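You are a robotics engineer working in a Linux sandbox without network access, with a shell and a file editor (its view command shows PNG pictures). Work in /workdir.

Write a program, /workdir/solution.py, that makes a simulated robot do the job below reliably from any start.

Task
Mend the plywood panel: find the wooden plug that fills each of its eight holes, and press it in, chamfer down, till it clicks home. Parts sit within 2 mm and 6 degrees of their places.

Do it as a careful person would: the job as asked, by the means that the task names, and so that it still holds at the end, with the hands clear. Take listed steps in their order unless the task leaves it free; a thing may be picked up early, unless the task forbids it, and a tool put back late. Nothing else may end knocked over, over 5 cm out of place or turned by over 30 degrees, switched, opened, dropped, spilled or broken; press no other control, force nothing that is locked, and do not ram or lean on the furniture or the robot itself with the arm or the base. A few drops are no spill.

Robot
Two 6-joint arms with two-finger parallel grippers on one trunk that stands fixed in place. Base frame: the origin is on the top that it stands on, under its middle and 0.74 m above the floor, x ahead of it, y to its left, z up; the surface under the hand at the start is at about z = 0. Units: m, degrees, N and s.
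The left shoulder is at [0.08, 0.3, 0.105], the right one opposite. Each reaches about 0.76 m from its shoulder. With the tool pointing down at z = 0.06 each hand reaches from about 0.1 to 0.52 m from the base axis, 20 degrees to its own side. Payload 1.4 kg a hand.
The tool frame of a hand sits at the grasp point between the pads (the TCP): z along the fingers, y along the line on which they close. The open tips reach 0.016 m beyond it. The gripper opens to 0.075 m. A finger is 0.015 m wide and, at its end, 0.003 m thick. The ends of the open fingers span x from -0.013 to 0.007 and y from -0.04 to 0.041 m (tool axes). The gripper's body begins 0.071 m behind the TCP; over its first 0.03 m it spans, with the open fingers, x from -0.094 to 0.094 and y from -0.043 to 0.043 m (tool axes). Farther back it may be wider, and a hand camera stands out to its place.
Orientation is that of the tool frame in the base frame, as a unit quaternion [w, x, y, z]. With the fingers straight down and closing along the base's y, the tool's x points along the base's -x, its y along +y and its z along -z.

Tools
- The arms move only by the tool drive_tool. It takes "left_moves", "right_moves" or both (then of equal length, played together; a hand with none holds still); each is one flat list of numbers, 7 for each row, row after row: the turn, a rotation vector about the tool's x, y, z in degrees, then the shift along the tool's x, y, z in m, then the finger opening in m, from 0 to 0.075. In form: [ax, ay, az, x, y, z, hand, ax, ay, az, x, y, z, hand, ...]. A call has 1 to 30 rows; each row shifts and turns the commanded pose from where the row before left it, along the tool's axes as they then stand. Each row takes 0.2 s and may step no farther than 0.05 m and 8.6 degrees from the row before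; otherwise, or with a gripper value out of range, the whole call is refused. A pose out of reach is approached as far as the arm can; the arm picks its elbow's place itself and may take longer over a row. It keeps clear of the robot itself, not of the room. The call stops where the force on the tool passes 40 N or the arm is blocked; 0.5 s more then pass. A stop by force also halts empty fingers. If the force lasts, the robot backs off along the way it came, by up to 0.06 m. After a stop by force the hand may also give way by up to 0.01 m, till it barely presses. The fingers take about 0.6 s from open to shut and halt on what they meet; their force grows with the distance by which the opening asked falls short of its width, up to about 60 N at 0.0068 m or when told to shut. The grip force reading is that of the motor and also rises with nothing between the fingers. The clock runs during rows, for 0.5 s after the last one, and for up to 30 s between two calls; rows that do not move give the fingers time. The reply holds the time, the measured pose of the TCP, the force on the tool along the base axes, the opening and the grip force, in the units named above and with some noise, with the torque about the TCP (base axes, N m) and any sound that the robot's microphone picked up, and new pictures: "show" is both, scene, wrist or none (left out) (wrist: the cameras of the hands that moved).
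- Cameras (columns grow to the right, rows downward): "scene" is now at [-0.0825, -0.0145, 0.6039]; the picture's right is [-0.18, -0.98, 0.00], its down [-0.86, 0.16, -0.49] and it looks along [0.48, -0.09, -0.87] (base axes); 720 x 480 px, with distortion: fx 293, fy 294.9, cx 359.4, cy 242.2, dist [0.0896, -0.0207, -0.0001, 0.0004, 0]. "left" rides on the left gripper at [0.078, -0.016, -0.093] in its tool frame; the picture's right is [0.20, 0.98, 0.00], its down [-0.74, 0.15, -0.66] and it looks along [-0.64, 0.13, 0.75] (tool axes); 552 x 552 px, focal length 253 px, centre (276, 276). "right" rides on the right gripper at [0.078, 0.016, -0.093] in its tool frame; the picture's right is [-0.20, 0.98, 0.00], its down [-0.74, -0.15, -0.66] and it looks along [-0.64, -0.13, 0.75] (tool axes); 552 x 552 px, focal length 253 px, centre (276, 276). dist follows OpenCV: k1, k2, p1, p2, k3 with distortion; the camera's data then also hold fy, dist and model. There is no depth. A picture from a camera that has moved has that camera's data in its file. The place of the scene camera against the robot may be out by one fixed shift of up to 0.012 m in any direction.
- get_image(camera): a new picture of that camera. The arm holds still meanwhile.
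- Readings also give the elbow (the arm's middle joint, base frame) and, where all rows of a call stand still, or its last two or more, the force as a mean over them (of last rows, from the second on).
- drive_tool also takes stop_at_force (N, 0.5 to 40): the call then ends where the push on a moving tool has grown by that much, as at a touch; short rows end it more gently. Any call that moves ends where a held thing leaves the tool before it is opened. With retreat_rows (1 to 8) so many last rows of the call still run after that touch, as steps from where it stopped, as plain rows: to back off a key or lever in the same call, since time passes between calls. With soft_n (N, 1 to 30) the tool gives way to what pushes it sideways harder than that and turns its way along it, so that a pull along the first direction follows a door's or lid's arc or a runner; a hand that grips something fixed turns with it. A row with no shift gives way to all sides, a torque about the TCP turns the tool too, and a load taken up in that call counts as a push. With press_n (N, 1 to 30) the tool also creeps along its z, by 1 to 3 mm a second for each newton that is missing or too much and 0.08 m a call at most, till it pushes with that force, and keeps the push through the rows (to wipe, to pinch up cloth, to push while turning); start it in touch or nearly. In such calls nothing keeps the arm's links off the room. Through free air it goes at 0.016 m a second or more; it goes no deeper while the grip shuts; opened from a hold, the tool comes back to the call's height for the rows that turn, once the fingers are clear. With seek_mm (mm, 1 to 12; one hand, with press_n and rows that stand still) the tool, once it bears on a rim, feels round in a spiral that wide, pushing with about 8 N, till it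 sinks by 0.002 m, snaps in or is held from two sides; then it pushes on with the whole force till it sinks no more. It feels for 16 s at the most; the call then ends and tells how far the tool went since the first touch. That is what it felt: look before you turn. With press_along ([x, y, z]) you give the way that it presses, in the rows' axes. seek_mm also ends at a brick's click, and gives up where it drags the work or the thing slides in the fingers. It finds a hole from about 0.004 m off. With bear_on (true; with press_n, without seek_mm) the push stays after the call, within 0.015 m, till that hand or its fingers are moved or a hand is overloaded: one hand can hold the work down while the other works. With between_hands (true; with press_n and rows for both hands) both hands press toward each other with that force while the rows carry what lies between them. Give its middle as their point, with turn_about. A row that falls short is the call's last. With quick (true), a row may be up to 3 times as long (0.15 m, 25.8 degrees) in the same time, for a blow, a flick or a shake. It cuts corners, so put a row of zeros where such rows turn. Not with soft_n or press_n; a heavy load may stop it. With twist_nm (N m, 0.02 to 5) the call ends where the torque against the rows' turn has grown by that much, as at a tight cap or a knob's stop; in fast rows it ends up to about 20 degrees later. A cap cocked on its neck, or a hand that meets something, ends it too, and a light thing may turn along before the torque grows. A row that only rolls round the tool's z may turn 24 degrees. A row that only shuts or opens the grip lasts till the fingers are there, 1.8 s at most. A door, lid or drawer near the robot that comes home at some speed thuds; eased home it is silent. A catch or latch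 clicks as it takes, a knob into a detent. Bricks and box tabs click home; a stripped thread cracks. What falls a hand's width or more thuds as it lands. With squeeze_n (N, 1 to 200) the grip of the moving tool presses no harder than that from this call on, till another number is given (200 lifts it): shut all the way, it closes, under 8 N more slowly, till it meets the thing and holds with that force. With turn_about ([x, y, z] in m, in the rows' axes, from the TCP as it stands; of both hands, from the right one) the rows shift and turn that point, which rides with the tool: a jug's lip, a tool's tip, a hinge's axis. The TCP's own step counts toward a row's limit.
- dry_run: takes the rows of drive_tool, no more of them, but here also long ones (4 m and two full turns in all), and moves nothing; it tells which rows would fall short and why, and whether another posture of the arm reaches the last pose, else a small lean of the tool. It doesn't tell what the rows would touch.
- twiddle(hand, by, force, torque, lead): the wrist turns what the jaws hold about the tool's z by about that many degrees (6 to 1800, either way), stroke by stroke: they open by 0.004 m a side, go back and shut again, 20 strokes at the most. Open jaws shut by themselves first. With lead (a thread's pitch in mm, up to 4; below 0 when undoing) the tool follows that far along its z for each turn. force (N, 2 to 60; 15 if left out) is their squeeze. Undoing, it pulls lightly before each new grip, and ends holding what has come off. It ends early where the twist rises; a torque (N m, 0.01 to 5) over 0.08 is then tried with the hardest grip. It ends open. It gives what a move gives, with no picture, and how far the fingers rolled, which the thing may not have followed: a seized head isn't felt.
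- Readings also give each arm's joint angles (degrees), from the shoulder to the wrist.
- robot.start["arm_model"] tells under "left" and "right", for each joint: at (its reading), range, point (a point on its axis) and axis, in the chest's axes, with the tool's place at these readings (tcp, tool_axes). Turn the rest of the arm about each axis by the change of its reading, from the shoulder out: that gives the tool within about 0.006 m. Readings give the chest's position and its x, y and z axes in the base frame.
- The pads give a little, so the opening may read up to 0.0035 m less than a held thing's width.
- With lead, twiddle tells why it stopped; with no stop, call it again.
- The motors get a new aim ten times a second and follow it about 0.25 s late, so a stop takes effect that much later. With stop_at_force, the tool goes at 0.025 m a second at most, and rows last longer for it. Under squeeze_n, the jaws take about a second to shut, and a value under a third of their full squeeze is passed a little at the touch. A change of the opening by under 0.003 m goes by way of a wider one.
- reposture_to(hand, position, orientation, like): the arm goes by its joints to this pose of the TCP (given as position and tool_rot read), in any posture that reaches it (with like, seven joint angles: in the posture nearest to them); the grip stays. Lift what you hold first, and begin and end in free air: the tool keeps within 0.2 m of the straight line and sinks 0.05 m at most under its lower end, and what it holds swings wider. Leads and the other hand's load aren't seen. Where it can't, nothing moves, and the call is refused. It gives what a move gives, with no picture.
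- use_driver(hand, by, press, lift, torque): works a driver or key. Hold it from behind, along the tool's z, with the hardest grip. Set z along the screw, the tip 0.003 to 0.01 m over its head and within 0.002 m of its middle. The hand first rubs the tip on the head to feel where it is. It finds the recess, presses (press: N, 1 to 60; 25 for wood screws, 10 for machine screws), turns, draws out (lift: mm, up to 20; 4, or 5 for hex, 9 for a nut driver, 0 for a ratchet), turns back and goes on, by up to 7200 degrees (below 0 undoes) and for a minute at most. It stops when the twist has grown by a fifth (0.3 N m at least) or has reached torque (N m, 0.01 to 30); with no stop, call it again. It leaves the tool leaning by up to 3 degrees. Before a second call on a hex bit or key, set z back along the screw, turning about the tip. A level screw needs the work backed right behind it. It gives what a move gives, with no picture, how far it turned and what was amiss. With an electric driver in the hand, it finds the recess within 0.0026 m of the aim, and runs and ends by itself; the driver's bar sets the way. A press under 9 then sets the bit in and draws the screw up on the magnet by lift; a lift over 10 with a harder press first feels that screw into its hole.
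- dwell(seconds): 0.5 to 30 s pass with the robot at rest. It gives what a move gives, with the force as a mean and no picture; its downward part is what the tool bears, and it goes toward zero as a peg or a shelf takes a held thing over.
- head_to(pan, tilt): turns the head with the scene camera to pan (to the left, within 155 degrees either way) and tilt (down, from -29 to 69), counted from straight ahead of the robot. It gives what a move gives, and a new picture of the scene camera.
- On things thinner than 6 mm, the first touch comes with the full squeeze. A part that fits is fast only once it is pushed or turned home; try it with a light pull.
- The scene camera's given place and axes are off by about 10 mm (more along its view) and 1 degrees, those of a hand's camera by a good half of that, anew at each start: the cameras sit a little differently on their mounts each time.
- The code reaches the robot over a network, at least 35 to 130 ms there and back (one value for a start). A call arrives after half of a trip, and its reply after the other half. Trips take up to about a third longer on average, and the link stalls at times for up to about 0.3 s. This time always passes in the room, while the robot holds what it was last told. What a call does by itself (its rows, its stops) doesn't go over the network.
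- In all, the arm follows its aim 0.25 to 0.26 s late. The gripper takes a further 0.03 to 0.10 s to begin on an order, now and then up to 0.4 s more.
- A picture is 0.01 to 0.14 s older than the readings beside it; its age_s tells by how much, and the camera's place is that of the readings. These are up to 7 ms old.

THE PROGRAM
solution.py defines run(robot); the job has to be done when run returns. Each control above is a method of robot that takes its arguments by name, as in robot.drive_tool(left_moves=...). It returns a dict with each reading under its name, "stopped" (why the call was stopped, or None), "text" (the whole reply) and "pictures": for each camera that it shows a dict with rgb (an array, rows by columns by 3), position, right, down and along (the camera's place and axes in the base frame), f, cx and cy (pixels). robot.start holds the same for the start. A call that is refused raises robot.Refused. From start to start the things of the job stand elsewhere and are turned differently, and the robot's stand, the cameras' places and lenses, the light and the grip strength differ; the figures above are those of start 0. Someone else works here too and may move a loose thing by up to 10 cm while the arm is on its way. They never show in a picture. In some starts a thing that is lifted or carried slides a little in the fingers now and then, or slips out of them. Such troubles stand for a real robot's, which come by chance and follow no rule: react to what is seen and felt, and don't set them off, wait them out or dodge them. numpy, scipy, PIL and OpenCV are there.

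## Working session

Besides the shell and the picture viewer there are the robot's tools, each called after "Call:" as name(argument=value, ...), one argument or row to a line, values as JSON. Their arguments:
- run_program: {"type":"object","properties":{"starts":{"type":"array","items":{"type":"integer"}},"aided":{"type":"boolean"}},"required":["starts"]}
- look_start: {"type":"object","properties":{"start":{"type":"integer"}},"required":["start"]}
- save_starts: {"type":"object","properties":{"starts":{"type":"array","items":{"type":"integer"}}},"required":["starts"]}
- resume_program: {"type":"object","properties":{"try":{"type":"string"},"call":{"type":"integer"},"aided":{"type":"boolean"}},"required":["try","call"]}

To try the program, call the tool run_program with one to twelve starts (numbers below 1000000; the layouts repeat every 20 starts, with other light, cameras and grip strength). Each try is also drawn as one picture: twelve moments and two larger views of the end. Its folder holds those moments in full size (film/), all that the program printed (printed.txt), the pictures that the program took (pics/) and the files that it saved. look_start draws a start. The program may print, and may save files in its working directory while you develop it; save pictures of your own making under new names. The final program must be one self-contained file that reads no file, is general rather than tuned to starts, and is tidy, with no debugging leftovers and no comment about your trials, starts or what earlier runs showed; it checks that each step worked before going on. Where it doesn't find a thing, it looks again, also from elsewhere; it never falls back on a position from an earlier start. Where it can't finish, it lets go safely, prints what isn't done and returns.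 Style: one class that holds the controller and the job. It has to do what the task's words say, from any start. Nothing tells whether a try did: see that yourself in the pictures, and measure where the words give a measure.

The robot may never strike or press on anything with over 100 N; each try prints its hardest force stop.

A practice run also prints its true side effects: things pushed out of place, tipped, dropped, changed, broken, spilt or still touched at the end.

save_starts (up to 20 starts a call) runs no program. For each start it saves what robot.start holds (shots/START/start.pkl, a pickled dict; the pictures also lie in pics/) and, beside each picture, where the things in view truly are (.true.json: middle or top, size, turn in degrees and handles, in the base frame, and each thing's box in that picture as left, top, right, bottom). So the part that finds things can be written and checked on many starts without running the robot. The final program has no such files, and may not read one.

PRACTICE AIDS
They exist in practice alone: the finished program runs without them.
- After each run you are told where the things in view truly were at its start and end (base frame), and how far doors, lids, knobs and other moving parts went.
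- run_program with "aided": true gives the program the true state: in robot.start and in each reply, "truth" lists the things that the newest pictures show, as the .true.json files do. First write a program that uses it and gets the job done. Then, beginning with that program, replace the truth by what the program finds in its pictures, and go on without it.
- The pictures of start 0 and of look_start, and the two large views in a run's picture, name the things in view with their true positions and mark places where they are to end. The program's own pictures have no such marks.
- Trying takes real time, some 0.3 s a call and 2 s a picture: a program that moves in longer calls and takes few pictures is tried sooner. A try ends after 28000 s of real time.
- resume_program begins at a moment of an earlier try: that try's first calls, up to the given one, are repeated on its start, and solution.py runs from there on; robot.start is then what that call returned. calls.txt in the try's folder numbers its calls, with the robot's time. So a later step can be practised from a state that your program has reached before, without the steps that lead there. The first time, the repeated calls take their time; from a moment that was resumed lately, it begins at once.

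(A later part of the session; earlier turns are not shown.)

```bash
cd /workdir && ls && ls dev runs && cat dev/a_head.py
```

```text
dev
m0.png
m12.png
m16.png
m4.png
m8.png
pics
runs
shots
solution.py
start0
z.png
dev:
a_head.py
b_arm.py
ba.py
ba2.py
c_job.py
cal.py
cal2.py
dbg.py
dev.py
e1.py
e2.py
e3.py
e4.py
e5.py
e6.py
holes.pkl
kin.py
lib0.py
lib1.py
off.py
t1.py
t2.py
t3.py
t4.py
t5.py
t6.py
views.pkl
vis0.py

runs:
002_start0
003_start13
003_start16
003_start3
004_start3
005_start3
006_start1
007_start1
"""Mend the plywood panel: find the plug for each hole and press it home."""

from types import SimpleNamespace as Record

import cv2
import numpy as np
from scipy.ndimage import gaussian_filter1d, map_coordinates
from scipy.optimize import least_squares
from scipy.spatial.transform import Rotation

# The parts (m).
HOLE_COUNT = 8
PANEL = Record(kind="board", length=0.44, width=0.24)
PANEL_TOP = 0.024
HOLE_DEPTH = 0.008
PLAY = 0.0004            # by so much a hole is larger than its plug
PLUG_HEIGHT = 0.016
BOAT_END = 0.004         # width of a boat's blunt ends
TRAY_FLOOR = 0.004

# The hands (tool frame, m); a finger's y counts from its pad.
HANDS = ("left", "right")
JOINTS = [0, 1, 3, 4, 5, 6]
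OPEN = 0.075
TIP = np.array([0.0062, 0.0015, 0.016])
FINGER = 1e-3 * np.array([[7, 0, 16], [7, 3, 16], [-4, 0, 16], [-4, 3, 16], [-12, 0, 6],
                          [-52, 0, -44], [13, 0, -65], [13, 22, -55], [-45, 22, -50]])
BODY_ROW = 395           # below this row a hand camera shows only the gripper and the far room
DOWN = np.diag([-1.0, 1.0, -1.0, 1.0])

# How far an arm may differ from its model: joint zeros, sag of the joints per metre of lever,
# and turn and shift of its foot and of its camera.
DEG = np.pi / 180
ARM_SPREAD = np.r_[np.full(6, 3 * DEG), np.array([0.01, 2, 3, 10, 6, 0.01]) * DEG,
                   0.7 * DEG, 0.7 * DEG, 0.01 * DEG, 0.012, 0.012, 0.008,
                   np.full(3, 0.6 * DEG), np.full(3, 0.008)]
EDGE_BLOOM = 0.22        # px by which bright areas seem to swell


# ---------------------------------------------------------------- poses and outlines

def motion(step):
    """The pose made of a rotation vector and a shift."""
    pose = np.eye(4)
    pose[:3, :3] = cv2.Rodrigues(np.array(step[:3], float))[0]
    pose[:3, 3] = step[3:]
    return pose


def step_of(pose):
    return np.r_[Rotation.from_matrix(pose[:3, :3]).as_rotvec(), pose[:3, 3]]


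def inverse(pose):
    back = np.eye(4)
    back[:3, :3] = pose[:3, :3].T
    back[:3, 3] = -pose[:3, :3].T @ pose[:3, 3]
    return back


def shift(x, y, z):
    return motion([0, 0, 0, x, y, z])


def level(x, y, z, yaw):
    return motion([0, 0, yaw, x, y, z])


def yaw_of(pose):
    return np.arctan2(pose[1, 0], pose[0, 0])


def wrap(angle, period=2 * np.pi):
    return (angle + period / 2) % period - period / 2


def carry(pose, points):
    return points @ pose[:3, :3].T + pose[:3, 3]


def outline(shape, count=72):
    """Points round a shape in its own plane, with their outward normals."""
    half, side = shape.length / 2, shape.width / 2
    along = 1 - (np.arange(count // 2) + 0.5) * 4 / count
    if shape.kind == "board":
        points = np.r_[np.c_[np.full(len(along), half), -along * side],
                       np.c_[along * half, np.full(len(along), side)]]
        normals = np.repeat(np.eye(2), len(along), axis=0)
    elif shape.kind == "boat":
        bulge = side - BOAT_END / 2
        radius = (half ** 2 + bulge ** 2) / (2 * bulge)
        normals = np.c_[along * half / radius, np.sqrt(1 - (along * half / radius) ** 2)]
        points = radius * normals + [0, side - radius]
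    else:
        straight = along[1::3] if shape.kind == "oval" else along[:0]
        angles = np.pi * ((np.arange(len(along) - len(straight)) + 0.5)
                          / (len(along) - len(straight)) - 0.5)
        normals = np.r_[np.c_[np.cos(angles), np.sin(angles)], np.tile([0, 1], (len(straight), 1))]
        points = side * normals + np.outer(np.r_[np.ones(len(angles)), straight], [half - side, 0])
    return (np.pad(np.r_[points, -points], ((0, 0), (0, 1))),
            np.pad(np.r_[normals, -normals], ((0, 0), (0, 1))))


def placed(shape, pose):
    points, normals = outline(shape)
    return carry(pose, points), normals @ pose[:3, :3].T


# ---------------------------------------------------------------- pictures

def project(view, points):
    """Pixels of points given in the camera's frame."""
    ray = points[:, :2] / np.maximum(points[:, 2:], 1e-3)
    r2 = np.minimum((ray ** 2).sum(1, keepdims=True), 3.0)
    return ray * (1 + view.bend[0] * r2 + view.bend[1] * r2 ** 2) * view.focal + view.centre


def pixels(view, points):
    return project(view, carry(inverse(view.pose), points))


def overhead(view, frame, half_x, half_y, cell):
    """The picture as seen from straight above the plane of a frame, and where that is known."""
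    xs, ys = np.meshgrid(np.arange(-half_x, half_x, cell), np.arange(-half_y, half_y, cell))
    uv = pixels(view, carry(frame, np.c_[xs.ravel(), ys.ravel(), np.zeros(xs.size)]))
    uv = np.clip(uv, -9, 4000).reshape(*xs.shape, 2).astype(np.float32)
    known = cv2.remap(view.clear, uv, None, cv2.INTER_NEAREST) > 0
    return cv2.remap(view.rgb, uv, None, cv2.INTER_LINEAR), known, np.dstack([xs, ys])


def woody(rgb):
    """Where a picture has the warm colour of wood, lit or shaded."""
    red, blue = rgb[..., 0], rgb[..., 2]
    return (red - blue > 0.17 * red + 9) | ((red > 225) & (red > blue))


def lit_wood(rgb, known):
    wood = woody(rgb) & known
    return wood & (rgb[..., 0] > 0.6 * np.percentile(rgb[..., 0][wood], 80)) if wood.any() else wood


def blobs(mask, known):
    """The patches of a mask that lie wholly in the known part of the picture."""
    count, labels = cv2.connectedComponents(mask.astype(np.uint8), connectivity=4)
    unknown = np.pad(~known[1:-1, 1:-1], 1, constant_values=True).astype(np.uint8)
    cut = set(np.unique(labels[cv2.dilate(unknown, np.ones((3, 3), np.uint8)) > 0]))
    sizes = np.bincount(labels.ravel())
    return [labels == k for k in range(1, count) if k not in cut and sizes[k] >= 6]


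def spread_of(points):
    """Middle, direction, length and width of a patch of points."""
    middle = points.mean(0)
    axis = np.linalg.eigh(np.cov(points.T))[1][:, 1]
    return (middle, wrap(np.arctan2(axis[1], axis[0]), np.pi),
            np.ptp(points @ axis), np.ptp(points @ [-axis[1], axis[0]]))


def find_edges(view, pose, points, normals, reach):
    """Search across an outline, at a pose in the camera's frame, for the last step up to bright.

    The normals point to the bright side. Gives the edge pixels, the normals in the picture,
    which points could be seen and which of these have an edge.
    """
    inside = carry(pose, points)
    uv = project(view, inside)
    tangent = project(view, carry(pose, points + 1e-4 * np.cross([0, 0, 1], normals))) - uv
    across = np.c_[tangent[:, 1], -tangent[:, 0]] / (np.hypot(*tangent.T)[:, None] + 1e-12)
    outward = project(view, carry(pose, points + 1e-4 * normals)) - uv
    across *= np.sign((outward * across).sum(1))[:, None]
    steps = np.arange(-reach - 2, reach + 2.01, 0.25)
    track = (uv[:, None] + steps[None, :, None] * across[:, None]).T[::-1]
    clear = map_coordinates(view.clear, track, order=0).T > 0
    seen = (inside[:, 2] > 0.03) & clear[:, np.abs(steps) <= 1.5].all(1)
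    profile = map_coordinates(view.rgb[..., 0], track, order=1, mode="nearest").T
    slope = 4 * gaussian_filter1d(profile, max(2.5, reach / 3), axis=1, order=1)
    slope *= clear
    usable = clear & np.roll(clear, 4, 1) & np.roll(clear, -4, 1) & (np.abs(steps) <= reach)
    peaks = (usable & (slope >= np.roll(slope, 1, 1)) & (slope > np.roll(slope, -1, 1))
             & (slope > np.maximum(0.45 * (slope * usable).max(1, keepdims=True), 4)))
    last = np.clip(len(steps) - 1 - np.argmax(peaks[:, ::-1], 1), 1, len(steps) - 2)
    before, at, after = (slope[np.arange(len(last)), last + k] for k in (-1, 0, 1))
    offset = steps[last] + 0.125 * (before - after) / np.minimum(before - 2 * at + after, -1e-6)
    return uv + (offset + EDGE_BLOOM)[:, None] * across, across, seen, seen & peaks.any(1)


def fit_outline(view, guess, points, normals, spread, reaches):
    """Fit an outline to the picture's edges, from a guess of its pose that holds to a spread.

    Poses are in the camera's frame. Gives the pose, the information that the picture holds
    about it, and the share of the visible outline that lies on an edge.
    """
    step, prior = np.zeros(6), np.diag(1 / np.asarray(spread) ** 2)
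    for reach in reaches:
        edge, across, seen, found = find_edges(view, guess @ motion(step), points, normals, reach)
        edge, across, used = edge[found], across[found], points[found]
        for _ in range(4):
            pose = guess @ motion(step)
            inside = carry(pose, used)
            miss = ((project(view, inside) - edge) * across).sum(1)
            pull = across * view.focal / inside[:, 2:]
            pull = np.c_[pull, -(pull * inside[:, :2]).sum(1) / inside[:, 2]] @ pose[:3, :3]
            jacobian = np.c_[np.cross(used, pull), pull]
            scale = reach / 4
            weighted = jacobian.T / (scale ** 2 + miss ** 2)
            information = weighted @ jacobian
            change = np.linalg.solve(information + prior, -weighted @ miss - prior @ step)
            step = step_of(motion(step) @ motion(change))
    return Record(pose=guess @ motion(step), information=information, seen=int(seen.sum()),
                  support=(np.abs(miss) < 0.8).sum() / max(seen.sum(), 1))


def fingertips(views, expected):
    """The pixels of both open fingertips: they stay dark while the background changes."""
    still = np.percentile([view.rgb.max(2) for view in views], 80, axis=0).astype(np.float32)
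    tips = []
    for u, v in np.round(expected).astype(int):
        patch = cv2.resize(still[v - 30:v + 30, u - 30:u + 30], None, fx=4, fy=4)
        finger = np.percentile(patch[-40:], 10)
        labels = cv2.connectedComponents((patch < (np.median(patch[:60]) + finger) / 2).astype(np.uint8))[1]
        low = labels[-1][labels[-1] > 0]
        if not len(low):
            return None
        rows, columns = np.nonzero(labels == np.bincount(low).argmax())
        if rows.min() < 8 or np.ptp(columns[rows < rows.min() + 24]) > 56:
            return None
        tips.append([u - 30 + (columns[rows < rows.min() + 6].mean() - 1.5) / 4,
                     v - 30 + (rows.min() - 2) / 4])
    return np.array(tips)


def locate_panel(view, centre, half, yaws):
    """The level pose at which the panel's shape best covers wood that has holes in it."""
    cell = 0.004
    rgb, known, grid = overhead(view, level(*centre, PANEL_TOP, 0), half, half, cell)
    wood = lit_wood(rgb, known)
    other = known & ~wood & (rgb[..., 2] > rgb[..., 0] + 8)
    score = wood.astype(np.float32) - other
    holes = np.zeros_like(score)
    for blob in blobs(~wood, known):
        if blob.sum() * cell ** 2 < 0.003 and rgb[blob].mean(0)[0] > rgb[blob].mean(0)[2]:
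            holes += blob / blob.sum()
    span = np.arange(-70, 71) * cell
    best = None
    for yaw in yaws:
        u = np.abs(span[None] * np.cos(yaw) + span[:, None] * np.sin(yaw)) - PANEL.length / 2
        v = np.abs(span[:, None] * np.cos(yaw) - span[None] * np.sin(yaw)) - PANEL.width / 2
        inside, rim = np.maximum(u, v) < 0, np.maximum(u, v) < 0.03
        fit = cv2.filter2D(score, -1, (2.0 * inside - rim) / inside.sum(), borderType=0)
        count = cv2.filter2D(holes, -1, 1.0 * inside, borderType=0)
        fit = np.where(count > 0.9, fit + 0.1 * count, -1)
        at = np.unravel_index(fit.argmax(), fit.shape)
        if fit[at] > (0.3 if best is None else best[0]):
            best = fit[at], level(*(centre + grid[at]), PANEL_TOP, yaw)
    return None if best is None else best[1]


def cover(grid, points):
    """The cells of an overhead grid that lie within the convex hull of some points."""
    cell = grid[0, 1, 0] - grid[0, 0, 0]
    corners = np.round((points[:, :2] - grid[0, 0]) / cell * 16).astype(np.int32)
    mask = np.zeros(grid.shape[:2], np.uint8)
    return cv2.fillConvexPoly(mask, cv2.convexHull(corners), 1, shift=4) > 0


def match_plug(view, blob, grid, top, shape):
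    """Fit a plug, lying flat with its top at some height, to a patch of wood seen from above."""
    patch, camera = grid[blob], view.pose[:3, 3]
    middle, yaw, _, _ = spread_of(patch)
    away = (middle - camera[:2]) / np.linalg.norm(middle - camera[:2])
    aside = np.array([-away[1], away[0]])
    pose = level(0, 0, top, yaw)
    rim = placed(shape, pose)[0][:, :2]
    pose[:2, 3] = (away * ((patch @ away).max() - (rim @ away).max())
                   + aside * ((patch @ aside).max() + (patch @ aside).min()) / 2)
    points, normals = outline(shape)
    far = carry(pose, normals)[:, :2] @ away - pose[:2, 3] @ away > -0.3
    spread = [0.3 * DEG, 0.3 * DEG, 15 * DEG, 0.004, 0.004, 0.001]
    fit = fit_outline(view, inverse(view.pose) @ pose, points[far], -normals[far], spread, (6, 3))
    fit = fit_outline(view, fit.pose, points, -normals, spread, (3, 2))
    pose = view.pose @ fit.pose
    rim = carry(pose, points)
    foot = rim - [0, 0, PLUG_HEIGHT]
    face = cover(grid, on_plane(camera, rim, top))
    whole = cover(grid, on_plane(camera, np.r_[rim, foot], top))
    misfit = ((face & ~blob).sum() + (blob & ~whole).sum()) / max(face.sum(), 1)
    return Record(pose=pose, misfit=misfit, support=fit.support)


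def on_plane(camera, points, height):
    """Where the rays from a camera through some points meet a level plane."""
    return camera + (points - camera) * (height - camera[2]) / (points[..., 2:] - camera[2])
```

```bash
cd /workdir && cat dev/b_arm.py
```

```text
class Unfinished(Exception):
    pass


class PanelMender:
    """The controller and the job."""

    def __init__(self, robot):
        self.robot = robot
        self.reading = robot.start
        self.arms = {hand: self.new_arm(hand) for hand in HANDS}
        self.panel = None        # pose of the middle of its top
        self.holes = []

    # ------------------------------------------------------------ the arms' model

    def new_arm(self, hand):
        start = self.robot.start
        model, chest = start["arm_model"][hand], np.array(start["chest position"])
        axes = np.array(model["axis"])[JOINTS]
        home = shift(*(chest + model["tcp"]))
        home[:3, :3] = Rotation.from_matrix(np.array(model["tool_axes"]).T).as_matrix()
        return Record(at=np.radians(model["at"])[JOINTS], limits=np.radians(model["range"])[JOINTS],
                      points=chest + np.array(model["point"])[JOINTS], home=home,
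                      axes=axes / np.linalg.norm(axes, axis=1, keepdims=True),
                      mount=inverse(self.read_pose(hand)) @ self.camera_pose(start["pictures"][hand]),
                      errors=np.zeros(len(ARM_SPREAD)), aim=self.read_pose(hand), opening=OPEN,
                      sightings=[], tips=None)

    @staticmethod
    def camera_pose(picture):
        pose = shift(*picture["position"])
        axes = np.c_[picture["right"], picture["down"], picture["along"]]
        pose[:3, :3] = Rotation.from_matrix(axes).as_matrix()
        return pose

    def read_pose(self, hand):
        pose = shift(*self.reading[hand + "_position"])
        pose[:3, :3] = Rotation.from_quat(np.roll(self.reading[hand + "_tool_rot"], -1)).as_matrix()
        return pose

    def chain(self, hand, joints):
        """The tool's pose as the motors reckon it, and the joints' points and axes."""
        arm, pose, points, axes = self.arms[hand], np.eye(4), [], []
        for point, axis, angle in zip(arm.points, arm.axes, joints - arm.at):
            points.append(carry(pose, point))
            axes.append(pose[:3, :3] @ axis)
            turn = motion([*(axis * angle), 0, 0, 0])
            turn[:3, 3] = point - turn[:3, :3] @ point
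            pose = pose @ turn
        return pose @ arm.home, np.array(points), np.array(axes)

    def true_pose(self, hand, joints, errors=None):
        """Where the tool truly is at these joint readings."""
        errors = self.arms[hand].errors if errors is None else errors
        _, points, axes = self.chain(hand, joints)
        lever = points[5] - points
        sag = errors[6:12] * (lever[:, 0] * axes[:, 1] - lever[:, 1] * axes[:, 0])
        foot = shift(*points[0])
        return foot @ motion(errors[12:18]) @ inverse(foot) @ self.chain(hand, joints + errors[:6] + sag)[0]

    def true_mount(self, hand, errors=None):
        arm = self.arms[hand]
        return arm.mount @ motion((arm.errors if errors is None else errors)[18:])

    def solve(self, hand, pose, joints, true=True):
        """The joint readings that put the tool at a pose, or None."""
        for _ in range(40):
            read, points, axes = self.chain(hand, joints)
            now = self.true_pose(hand, joints) if true else read
            miss = np.r_[0.3 * step_of(pose @ inverse(now))[:3], pose[:3, 3] - now[:3, 3]]
            if np.linalg.norm(miss) < 1e-5:
                return joints
            jacobian = np.r_[0.3 * axes.T, np.cross(axes, read[:3, 3] - points).T]
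            change = np.linalg.solve(jacobian.T @ jacobian + 1e-5 * np.eye(6), jacobian.T @ miss)
            joints = joints + change * min(1, 0.4 / np.abs(change).max())
        return None

    def joints(self, hand, read=None):
        """The joint readings, made finer by a reading of the tool's pose."""
        rough = np.radians(self.reading[hand + "_joint angles"])[JOINTS]
        fine = self.solve(hand, self.read_pose(hand) if read is None else read, rough, true=False)
        return rough if fine is None else fine

    def tool(self, hand):
        return self.true_pose(hand, self.joints(hand))

    def bearing(self, hand, point):
        x, y = point[:2] - self.arms[hand].points[0, :2]
        return np.arctan2(y, x)

    def posture(self, hand, pose):
        """Joint readings for a pose that keep off the joints' ends and a stretched elbow, or None."""
        arm, bearing = self.arms[hand], self.bearing(hand, pose[:3, 3])
        seed = arm.at.copy()
        seed[0] += bearing * arm.axes[0, 2]
        seed[5] += wrap(yaw_of(pose @ DOWN) - bearing) * arm.axes[5, 2]
        joints = self.solve(hand, pose, seed)
        if joints is None or joints[2] < 52 * DEG:
            return None
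        free = (joints > arm.limits[:, 0] + 3 * DEG) & (joints < arm.limits[:, 1] - 3 * DEG)
        return joints if free.all() else None

    def leaning(self, hand, point, heading, lean):
        """The tool at a point with its camera looking along a heading, fingers leaning outward."""
        bearing = self.bearing(hand, point)
        return (level(*point, bearing) @ motion([0, -lean, 0, 0, 0, 0])
                @ level(0, 0, 0, heading - bearing) @ DOWN)

    def upright(self, hand, point, heading, most=45):
        """The pose at a point and heading that leans least, or None if it is out of reach."""
        for lean in np.arange(0, most + 1, 3) * DEG:
            pose = self.leaning(hand, point, heading, lean)
            if self.posture(hand, pose) is not None:
                return pose
        return None

    # ------------------------------------------------------------ moving

    def drive(self, hand, aims, opening=None, rest=1, **options):
        """Send the commanded pose through a list of aims; tells whether it got through."""
        arm, rows = self.arms[hand], []
        arm.opening = arm.opening if opening is None else float(np.clip(opening, 0, OPEN))
        for aim in list(aims) + [(list(aims) or [arm.aim])[-1]] * rest:
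            step = step_of(inverse(arm.aim) @ aim)
            rows.append([*np.degrees(step[:3]).tolist(), *step[3:].tolist(), arm.opening])
            arm.aim = aim
        for first in range(0, len(rows), 30):
            moves = {hand + "_moves": sum(rows[first:first + 30], [])}
            self.reading = self.robot.drive_tool(**moves, **options)
            cut_short = bool(self.reading["stopped"]) or "out of reach" in self.reading["text"]
            if cut_short or "press_n" in options:
                arm.aim = self.read_pose(hand)
            if cut_short:
                return False
        return True

    def move(self, hand, pose, pace=0.035, **options):
        """Take the tool to a pose, straight if it is near and by the joints if it is far."""
        arm = self.arms[hand]
        goal = self.posture(hand, pose)
        if goal is None:
            raise Unfinished(f"the {hand} hand cannot reach {np.round(pose[:3, 3], 3)}")
        begin = self.solve(hand, arm.aim, self.joints(hand), true=False)
        begin = self.joints(hand) if begin is None else begin
        way = step_of(inverse(arm.aim) @ self.chain(hand, goal)[0])
        near = np.linalg.norm(way[3:]) < 0.07 and np.abs(goal - begin).max() < 25 * DEG
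        for count in range(1, 200):
            parts = np.arange(1, count + 1) / count
            aims = [arm.aim @ motion(way * part) if near else
                    self.chain(hand, begin + (goal - begin) * part)[0] for part in parts]
            steps = np.array([step_of(inverse(a) @ b) for a, b in zip([arm.aim] + aims, aims)])
            if (np.linalg.norm(steps[:, :3], axis=1).max() < 8.4 * DEG
                    and np.linalg.norm(steps[:, 3:], axis=1).max() < pace):
                break
        return self.drive(hand, aims, **options)

    # ------------------------------------------------------------ seeing

    def look(self, camera):
        """A new picture, with the camera's true pose and the part that the hand leaves clear."""
        return self.view_of(camera, self.robot.get_image(camera=camera))

    def view_of(self, camera, reply):
        picture = reply["pictures"][camera]
        view = Record(hand=camera, rgb=picture["rgb"].astype(np.float32),
                      focal=np.array([picture["f"], picture.get("fy", picture["f"])]),
                      centre=np.array([picture["cx"], picture["cy"]]),
                      bend=picture.get("dist", [0, 0]), pose=self.camera_pose(picture),
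                      clear=np.ones(picture["rgb"].shape[:2], np.uint8))
        if camera in HANDS:
            view.joints = self.joints(camera, view.pose @ inverse(self.arms[camera].mount))
            view.opening = self.reading[camera + "_opening"]
            self.register(view)
        return view

    def register(self, view):
        """Bring a hand camera's pose and its mask of the fingers up to the present calibration."""
        mount = self.true_mount(view.hand)
        view.tool = self.true_pose(view.hand, view.joints)
        view.pose = view.tool @ mount
        hidden = np.zeros_like(view.clear)
        for side in (-1, 1):
            finger = (FINGER + [0, view.opening / 2, 0]) * [1, side, 1]
            corners = np.round(project(view, carry(inverse(mount), finger))).astype(np.int32)
            cv2.fillConvexPoly(hidden, cv2.convexHull(corners), 1)
        margin = 31 if self.arms[view.hand].tips is None else 5
        view.clear = 1 - cv2.dilate(hidden, np.ones((margin, margin), np.uint8))
        view.clear[BODY_ROW:] = 0

    def tip_pixels(self, view, errors=None):
        tips = (TIP + [0, view.opening / 2, 0]) * [[1, -1, 1], [1, 1, 1]]
        return project(view, carry(inverse(self.true_mount(view.hand, errors)), tips))

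    # ------------------------------------------------------------ the panel

    def panel_outline(self, view, pose, holes):
        """The rims of the holes and those edges of the panel that face away from the camera."""
        points, normals = outline(PANEL)
        camera = inverse(pose)[:3, 3]
        away = ((points - camera) * normals).sum(1) > 0.005
        parts = [(points[away], -normals[away])] + [placed(hole, hole.pose) for hole in holes]
        return [np.concatenate(part) for part in zip(*parts)]

    def fit_panel(self, view, spread, reaches):
        guess = inverse(view.pose) @ self.panel
        holes = [hole for hole in self.holes if not hole.filled]
        return fit_outline(view, guess, *self.panel_outline(view, guess, holes), spread, reaches)

    def calibrate(self, hand, move_panel):
        """Fit the arm's errors, and the panel's place if asked, to what its camera has seen."""
        arm, size = self.arms[hand], len(ARM_SPREAD)
        weights = []
        for view in arm.sightings:
            back = inverse(view.fit.pose)
            lever = np.cross(back[:3, 3], np.eye(3)).T
            noise = np.block([[np.eye(3), np.zeros((3, 3))], [lever, np.eye(3)]]) * np.repeat([0.13 * DEG, 0.0004], 3)
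            covariance = np.linalg.inv(view.fit.information + np.eye(6)) + noise @ noise.T
            weights.append(np.linalg.inv(np.linalg.cholesky(covariance)))

        def unpack(x):
            return x[:size] * ARM_SPREAD, self.panel @ level(*(0.03 * x[size:size + 2]), 0, 0.1 * x[-1]) if move_panel else self.panel

        def misses(x):
            errors, panel = unpack(x)
            mount = self.true_mount(hand, errors)
            poses = [weight @ step_of(inverse(self.true_pose(hand, view.joints, errors) @ mount @ view.fit.pose) @ panel)
                     for view, weight in zip(arm.sightings, weights)]
            tips = [] if arm.tips is None else (self.tip_pixels(arm.sightings[0], errors) - arm.tips).ravel() / 0.4
            return np.concatenate([x, *poses, tips])

        x = np.r_[arm.errors / ARM_SPREAD, np.zeros(3 * move_panel)]
        arm.errors, self.panel = unpack(least_squares(misses, x, loss="soft_l1", f_scale=3, max_nfev=6).x)
        for view in arm.sightings:
            self.register(view)

    def note_holes(self, view):
        """Add the holes that a picture shows for the first time."""
        frame = view.pose @ view.fit.pose
        rgb, known, grid = overhead(view, frame, PANEL.length / 2 - 0.005, PANEL.width / 2 - 0.005, 0.001)
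        for blob in blobs(~lit_wood(rgb, known), known):
            middle, yaw, length, width = spread_of(grid[blob])
            new = all(np.hypot(*(hole.pose[:2, 3] - middle)) > 0.03 for hole in self.holes)
            if new and 0.012 < width < 0.06 and length < 0.12 and blob.sum() * 1e-6 > 0.6 * length * width:
                self.holes.append(Record(kind="round" if length < 1.35 * width else "oval", length=length + 0.001,
                                         width=width + 0.001, pose=level(*middle, 0, yaw), filled=False, plug=None))

    def measure_hole(self, hole, views, reach):
        """Fit a hole's place, size and kind of shape to its rim in all pictures of the panel."""
        rim = []
        for view in views:
            edge, _, _, found = find_edges(view, view.fit.pose, *placed(hole, hole.pose), reach)
            camera = inverse(view.fit.pose)
            rays = np.c_[(edge[found] - view.centre) / view.focal, np.ones(found.sum())] @ camera[:3, :3].T
            depth = -camera[2, 3] / rays[:, 2:]
            rim.append(np.c_[camera[:2, 3] + rays[:, :2] * depth, view.focal[0] / depth])
        rim = np.concatenate(rim)

        def shaped(kind, x):
            return Record(kind=kind, length=x[3 if kind != "round" else 4], width=x[4], pose=level(x[0], x[1], 0, x[2] * (kind != "round")))

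        def misses(x, kind):
            points, normals = (part[:, :2] for part in placed(shaped(kind, x), shaped(kind, x).pose))
            nearest = ((rim[:, None, :2] - points) ** 2).sum(2).argmin(1)
            return ((rim[:, :2] - points[nearest]) * normals[nearest]).sum(1) * rim[:, 2]

        x = np.r_[hole.pose[:2, 3], yaw_of(hole.pose), hole.length, hole.width]
        fits = {kind: least_squares(misses, x, args=(kind,), loss="cauchy", f_scale=reach / 5, x_scale=[1, 1, 30, 1, 1], max_nfev=12)
                for kind in (["round"] if hole.kind == "round" else ["oval", "boat"])}
        kind = min(fits, key=lambda name: fits[name].cost)
        vars(hole).update(vars(shaped(kind, fits[kind].x)))

    def sight_panel(self, hand, point, heading, lean):
        """Look at the panel from a pose, and improve the arm's calibration by it."""
        arm = self.arms[hand]
        pose = self.leaning(hand, point, heading, lean)
        if self.posture(hand, pose) is None:
            pose = self.upright(hand, point, heading)
        if pose is None:
            return
        self.move(hand, pose, opening=OPEN)
        view = self.look(hand)
        rough = len(arm.sightings) < 2
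        guess = self.panel
        if rough:
            guess = locate_panel(view, self.panel[:2, 3], 0.32, yaw_of(self.panel) + np.arange(-8, 9, 2) * DEG)
            if guess is None:
                return
        guess = inverse(view.pose) @ guess
        view.fit = fit_outline(view, guess, *self.panel_outline(view, guess, self.holes),
                               np.repeat([5 * DEG, 0.02], 3), (30, 24, 16, 10, 6, 3, 2) if rough else (16, 10, 6, 3, 2))
        if view.fit.support > 0.6 and view.fit.seen > 30:
            arm.sightings.append(view)
            if len(arm.sightings) >= 3:
                arm.tips = fingertips(arm.sightings, self.tip_pixels(view))
            self.calibrate(hand, hand == "right")
        return view

    def survey(self):
        """Find the panel, map its holes and calibrate the right arm on it."""
        self.panel = locate_panel(self.view_of("scene", self.robot.start), np.array([0.35, -0.1]), 0.7, np.arange(-180, 0, 3) * DEG)
        views = self.arms["right"].sightings
        for across, along, height, roll, lean in [(0.03, 0, 0.15, 0, 6), (0.02, 0.09, 0.13, 70, 0), (-0.05, 0.12, 0.09, 80, 0), (0.07, 0.13, 0.08, 60, 0), (0.1, 0.06, 0.12, 0, 25),
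                                                  (-0.04, 0, 0.10, 0, -10), (0.08, -0.1, 0.08, 0, 0), (0.05, -0.12, 0.17, -60, 20), (-0.04, -0.12, 0.08, -80, 0), (0.03, 0, 0.09, -90, 0)]:
            point = np.r_[self.panel[:2, 3] + [across, along], height]
            count = len(views)
            self.sight_panel("right", point, self.bearing("right", point) + roll * DEG, lean * DEG)
            if len(views) >= 3 and len(views) > count:
                self.refine_map(views, 4)
        for _ in range(2):
            self.refine_map(views, 2)
        self.calibrate("right", True)

    def refine_map(self, views, reach):
        for view in views:
            self.note_holes(view)
        for hole in self.holes:
            self.measure_hole(hole, views, reach)
        for view in views:
            view.fit = fit_outline(view, view.fit.pose, *self.panel_outline(view, view.fit.pose, self.holes), np.repeat([1 * DEG, 0.004], 3), (reach, 2))

    def calibrate_left(self):
        for x, y, height, roll, lean in [(-0.02, 0.2, 0.14, -20, 15), (0.04, 0.2, 0.09, -50, 15), (-0.1, 0.17, 0.08, 20, 0), (-0.06, 0.14, 0.12, 50, 25), (0.06, 0.26, 0.13, -80, 5), (0.0, 0.12, 0.10, -15, 30)]:
            point = np.r_[self.panel[:2, 3] + [x, y], height]
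            self.sight_panel("left", point, self.bearing("left", point) + roll * DEG, lean * DEG)
```

```bash
cd /workdir && cat dev/c_job.py dev/dbg.py dev/e6.py dev/off.py
```

```text
    # ------------------------------------------------------------ the plugs

    @staticmethod
    def plug_of(hole):
        return Record(kind=hole.kind, length=hole.length - PLAY, width=hole.width - PLAY)

    def spot_plugs(self, view):
        """Tell for each plug in a hand's picture which hole it fills, and note where it lies."""
        top = TRAY_FLOOR + PLUG_HEIGHT
        centre = view.pose[:2, 3] + 0.08 * view.pose[:2, 2]
        rgb, known, grid = overhead(view, level(*centre, top, 0), 0.24, 0.24, 0.001)
        grid = grid + centre
        wood = cv2.morphologyEx(woody(rgb).astype(np.uint8), cv2.MORPH_OPEN, np.ones((3, 3), np.uint8))
        spotted = []
        for blob in blobs(wood & known, known):
            if not 250 < blob.sum() < 4500:
                continue
            middle, _, length, width = spread_of(grid[blob])
            if np.linalg.norm(middle - view.pose[:2, 3]) > 1.5 * view.pose[2, 3]:
                continue
            matches = [(match_plug(view, blob, grid, top, self.plug_of(hole)), hole) for hole in self.holes
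                       if hole.length - 0.006 < length < hole.length + 0.028 and hole.width - 0.006 < width < hole.width + 0.028]
            matches.sort(key=lambda pair: pair[0].misfit - 0.3 * pair[0].support)
            if matches and matches[0][0].misfit < 0.22 and matches[0][0].support > 0.55:
                match, hole = matches[0]
                hole.plug = match.pose
                spotted.append(hole)
        return spotted

    def settle(self, hand, pose, within, tries=4):
        """Trim the command until the tool, which trails it, has come to a pose."""
        arm = self.arms[hand]
        goal = self.chain(hand, self.solve(hand, pose, self.joints(hand)))[0]
        for _ in range(tries):
            miss = step_of(inverse(self.read_pose(hand)) @ goal)
            self.trace('settle', miss)
            if np.linalg.norm(miss[3:]) < within and np.linalg.norm(miss[:3]) < 0.6 * DEG:
                break
            self.drive(hand, [arm.aim @ motion(miss)], rest=0)

    def trace(self, *a):
        pass

    def fit_held(self, view, hole, grip, spread):
        points, normals = outline(self.plug_of(hole))
        mount = self.true_mount(view.hand)
        fit = fit_outline(view, inverse(mount) @ grip, points, -normals, spread, (6, 4, 2))
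        return mount @ fit.pose, fit


import pickle, time, traceback, os
np.set_printoptions(precision=4,suppress=True,linewidth=200)
LOG=[]
def log(*a):
    with open('dbg.txt','a') as f: print(*a,file=f)
class Rec:
    def __init__(s,r): s.r=r; s.start=r.start; s.Refused=r.Refused; LOG.append(('start',{},r.start))
    def __getattr__(s,n):
        f=getattr(s.r,n)
        def g(**k):
            r=f(**k); LOG.append((n,k,r)); return r
        return g
def tr(name):
    for n,k,r in LOG[::-1]:
        for t in r.get('truth',[]):
            if t['name']==name: return t
def savestate(m,fn):
    d={k:v for k,v in vars(m).items() if k not in('robot',)}
    pickle.dump(d,open(fn,'wb'))
def savelog():
    pickle.dump(LOG,open('log.pkl','wb'))
def fmt(s): return np.round(np.r_[np.degrees(s[:3]),s[3:]*1e3],2)
class Dev(PanelMender):
    def trace(s,*a): log('   ',*[fmt(x) if isinstance(x,np.ndarray) and x.shape==(6,) else x for x in a])
    def st(s,tag,h='right'):
        r=s.reading; extra=[l for l in r['text'].split('\n') if not l.startswith(('left_','right_','time','chest','head','right joints','left joints'))]
        log(len(LOG)-1,tag,'t',r['time'],np.round(s.tool(h)[:3,3]*1e3,1),'F',r[h+'_wrist_force'],'M',r[h+'_moment'],'o',r[h+'_opening'],r[h+'_grasp_force'],r['stopped'] or '',extra)
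def getstate(robot,fn):
    m=Dev.__new__(Dev);vars(m).update(pickle.load(open(fn,'rb')));m.robot=Rec(robot);m.reading=robot.start;return m
def pick(m,k,depth=0.0075,roll=None,lean=0):
    h='right';p=k.plug[:3,3];b=m.bearing(h,p)
    head=b+roll*DEG if k.kind=='round' else b+wrap(yaw_of(k.plug)-b,np.pi)
    P=m.upright(h,p+[0,0,0.045],head);m.move(h,P,opening=OPEN)
    m.spot_plugs(m.look(h));p=k.plug[:3,3].copy();log('plug',p,yaw_of(k.plug)/DEG);p[2]=0.02
    if k.kind!='round': head=head+wrap(yaw_of(k.plug)-head,np.pi)
    G=m.leaning(h,p-[0,0,depth],head,lean*DEG)@shift(0,0,-0.016)
    m.move(h,shift(0,0,0.012)@G,opening=k.width+0.02);m.settle(h,shift(0,0,0.012)@G,0.001,2)
    m.move(h,G,pace=0.01);m.settle(h,G,0.001,2);m.st('down')
    T=m.tool(h)
    m.drive(h,[],opening=0,rest=2);m.st('shut')
    grip=inverse(T)@level(*p,head)
    m.move(h,shift(0,0,0.035)@G,pace=0.02);m.st('lift')
    v=m.look(h);g,f=m.fit_held(v,k,grip,[2*DEG,3*DEG,4*DEG,.003,.002,.001]);log('held',fmt(step_of(inverse(grip)@g)),f.support,f.seen)
    return g
def over(m,k,grip,z,off=(0,0),dyaw=0):
    h='right';H=m.panel@k.pose;p=H[:3,3];b=m.bearing(h,p)
    head=b+wrap(yaw_of(H)-b,np.pi)
    return level(p[0]+off[0],p[1]+off[1],p[2]+PLUG_HEIGHT+z,head+dyaw*DEG)@inverse(grip)
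def approach(m,k,grip,off=(0,0),dyaw=0):
    h='right'
    m.move(h,over(m,k,grip,0.025),pace=0.025);v=m.look(h)
    f=m.fit_panel(v,np.repeat([0.4*DEG,0.003],3),(6,3,2));log('panel',fmt(step_of(inverse(m.panel)@v.pose@f.pose)),f.support,f.seen);m.panel=v.pose@f.pose
    g,f=m.fit_held(v,k,grip,[1*DEG,2*DEG,2*DEG,.002,.001,.001]);log('held',fmt(step_of(inverse(grip)@g)),f.support,f.seen)
    P=over(m,k,grip,0.003,off,dyaw);m.move(h,P,pace=0.01);m.settle(h,P,0.0005,4);m.look(h);m.st('over')
    log('plug in hole frame',fmt(step_of(inverse(m.panel@k.pose)@m.tool(h)@grip)))
def run(robot):
    m=getstate(robot,'/workdir/runs/006_start1/state.pkl');h='right'
    try:
        for i,off,mode in ((2,(0,0),'plain'),(5,(0,0),'press'),(7,(0.002,0.0),'seek')):
            k=m.holes[i];log('=====',k.kind,k.length)
            grip=pick(m,k,roll=-60);approach(m,k,grip,off)
            if mode=='plain':
                for j in range(9):
                    m.drive(h,[shift(0,0,-0.002)@m.arms[h].aim],rest=0);m.st('step')
            elif mode=='press':
                m.drive(h,[],rest=10,press_n=8);m.st('press8')
                m.drive(h,[],rest=10,press_n=25);m.st('press25')
            else:
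                m.drive(h,[],rest=10,press_n=25,seek_mm=4);m.st('seek')
            log('plug in hole frame',fmt(step_of(inverse(m.panel@k.pose)@m.tool(h)@grip)))
            m.look(h)
            m.drive(h,[],opening=k.width+0.015,rest=2);m.st('open')
            m.move(h,shift(0,0,0.04)@m.tool(h));m.look(h)
            log([t for t in LOG[-1][2]['truth'] if abs(t['size'][0]-k.length)<0.0015], (m.panel@k.pose)[:3,3])
    except Exception: log(traceback.format_exc())
    savelog()
import pickle,sys,types
def load(*extra):
    g={'__name__':'sol'}
    import glob
    exec(compile(''.join(open(f).read() for f in ['dev/a_head.py','dev/b_arm.py']+sorted(glob.glob('dev/c_*.py'))),'sol','exec'),g)
    return g
globals().update(load())
np.set_printoptions(precision=4,suppress=True,linewidth=200)
def restore(run,fn='state.pkl'):
    L=pickle.load(open(f'runs/{run}/log.pkl','rb'))
    m=PanelMender.__new__(PanelMender);vars(m).update(pickle.load(open(f'runs/{run}/{fn}','rb')))
    return m,L
def views(m,L):
    for i,(n,k,r) in enumerate(L):
        if 'time' in r: m.reading=r
        if n=='get_image': yield i,m.view_of(k['camera'],r)
```

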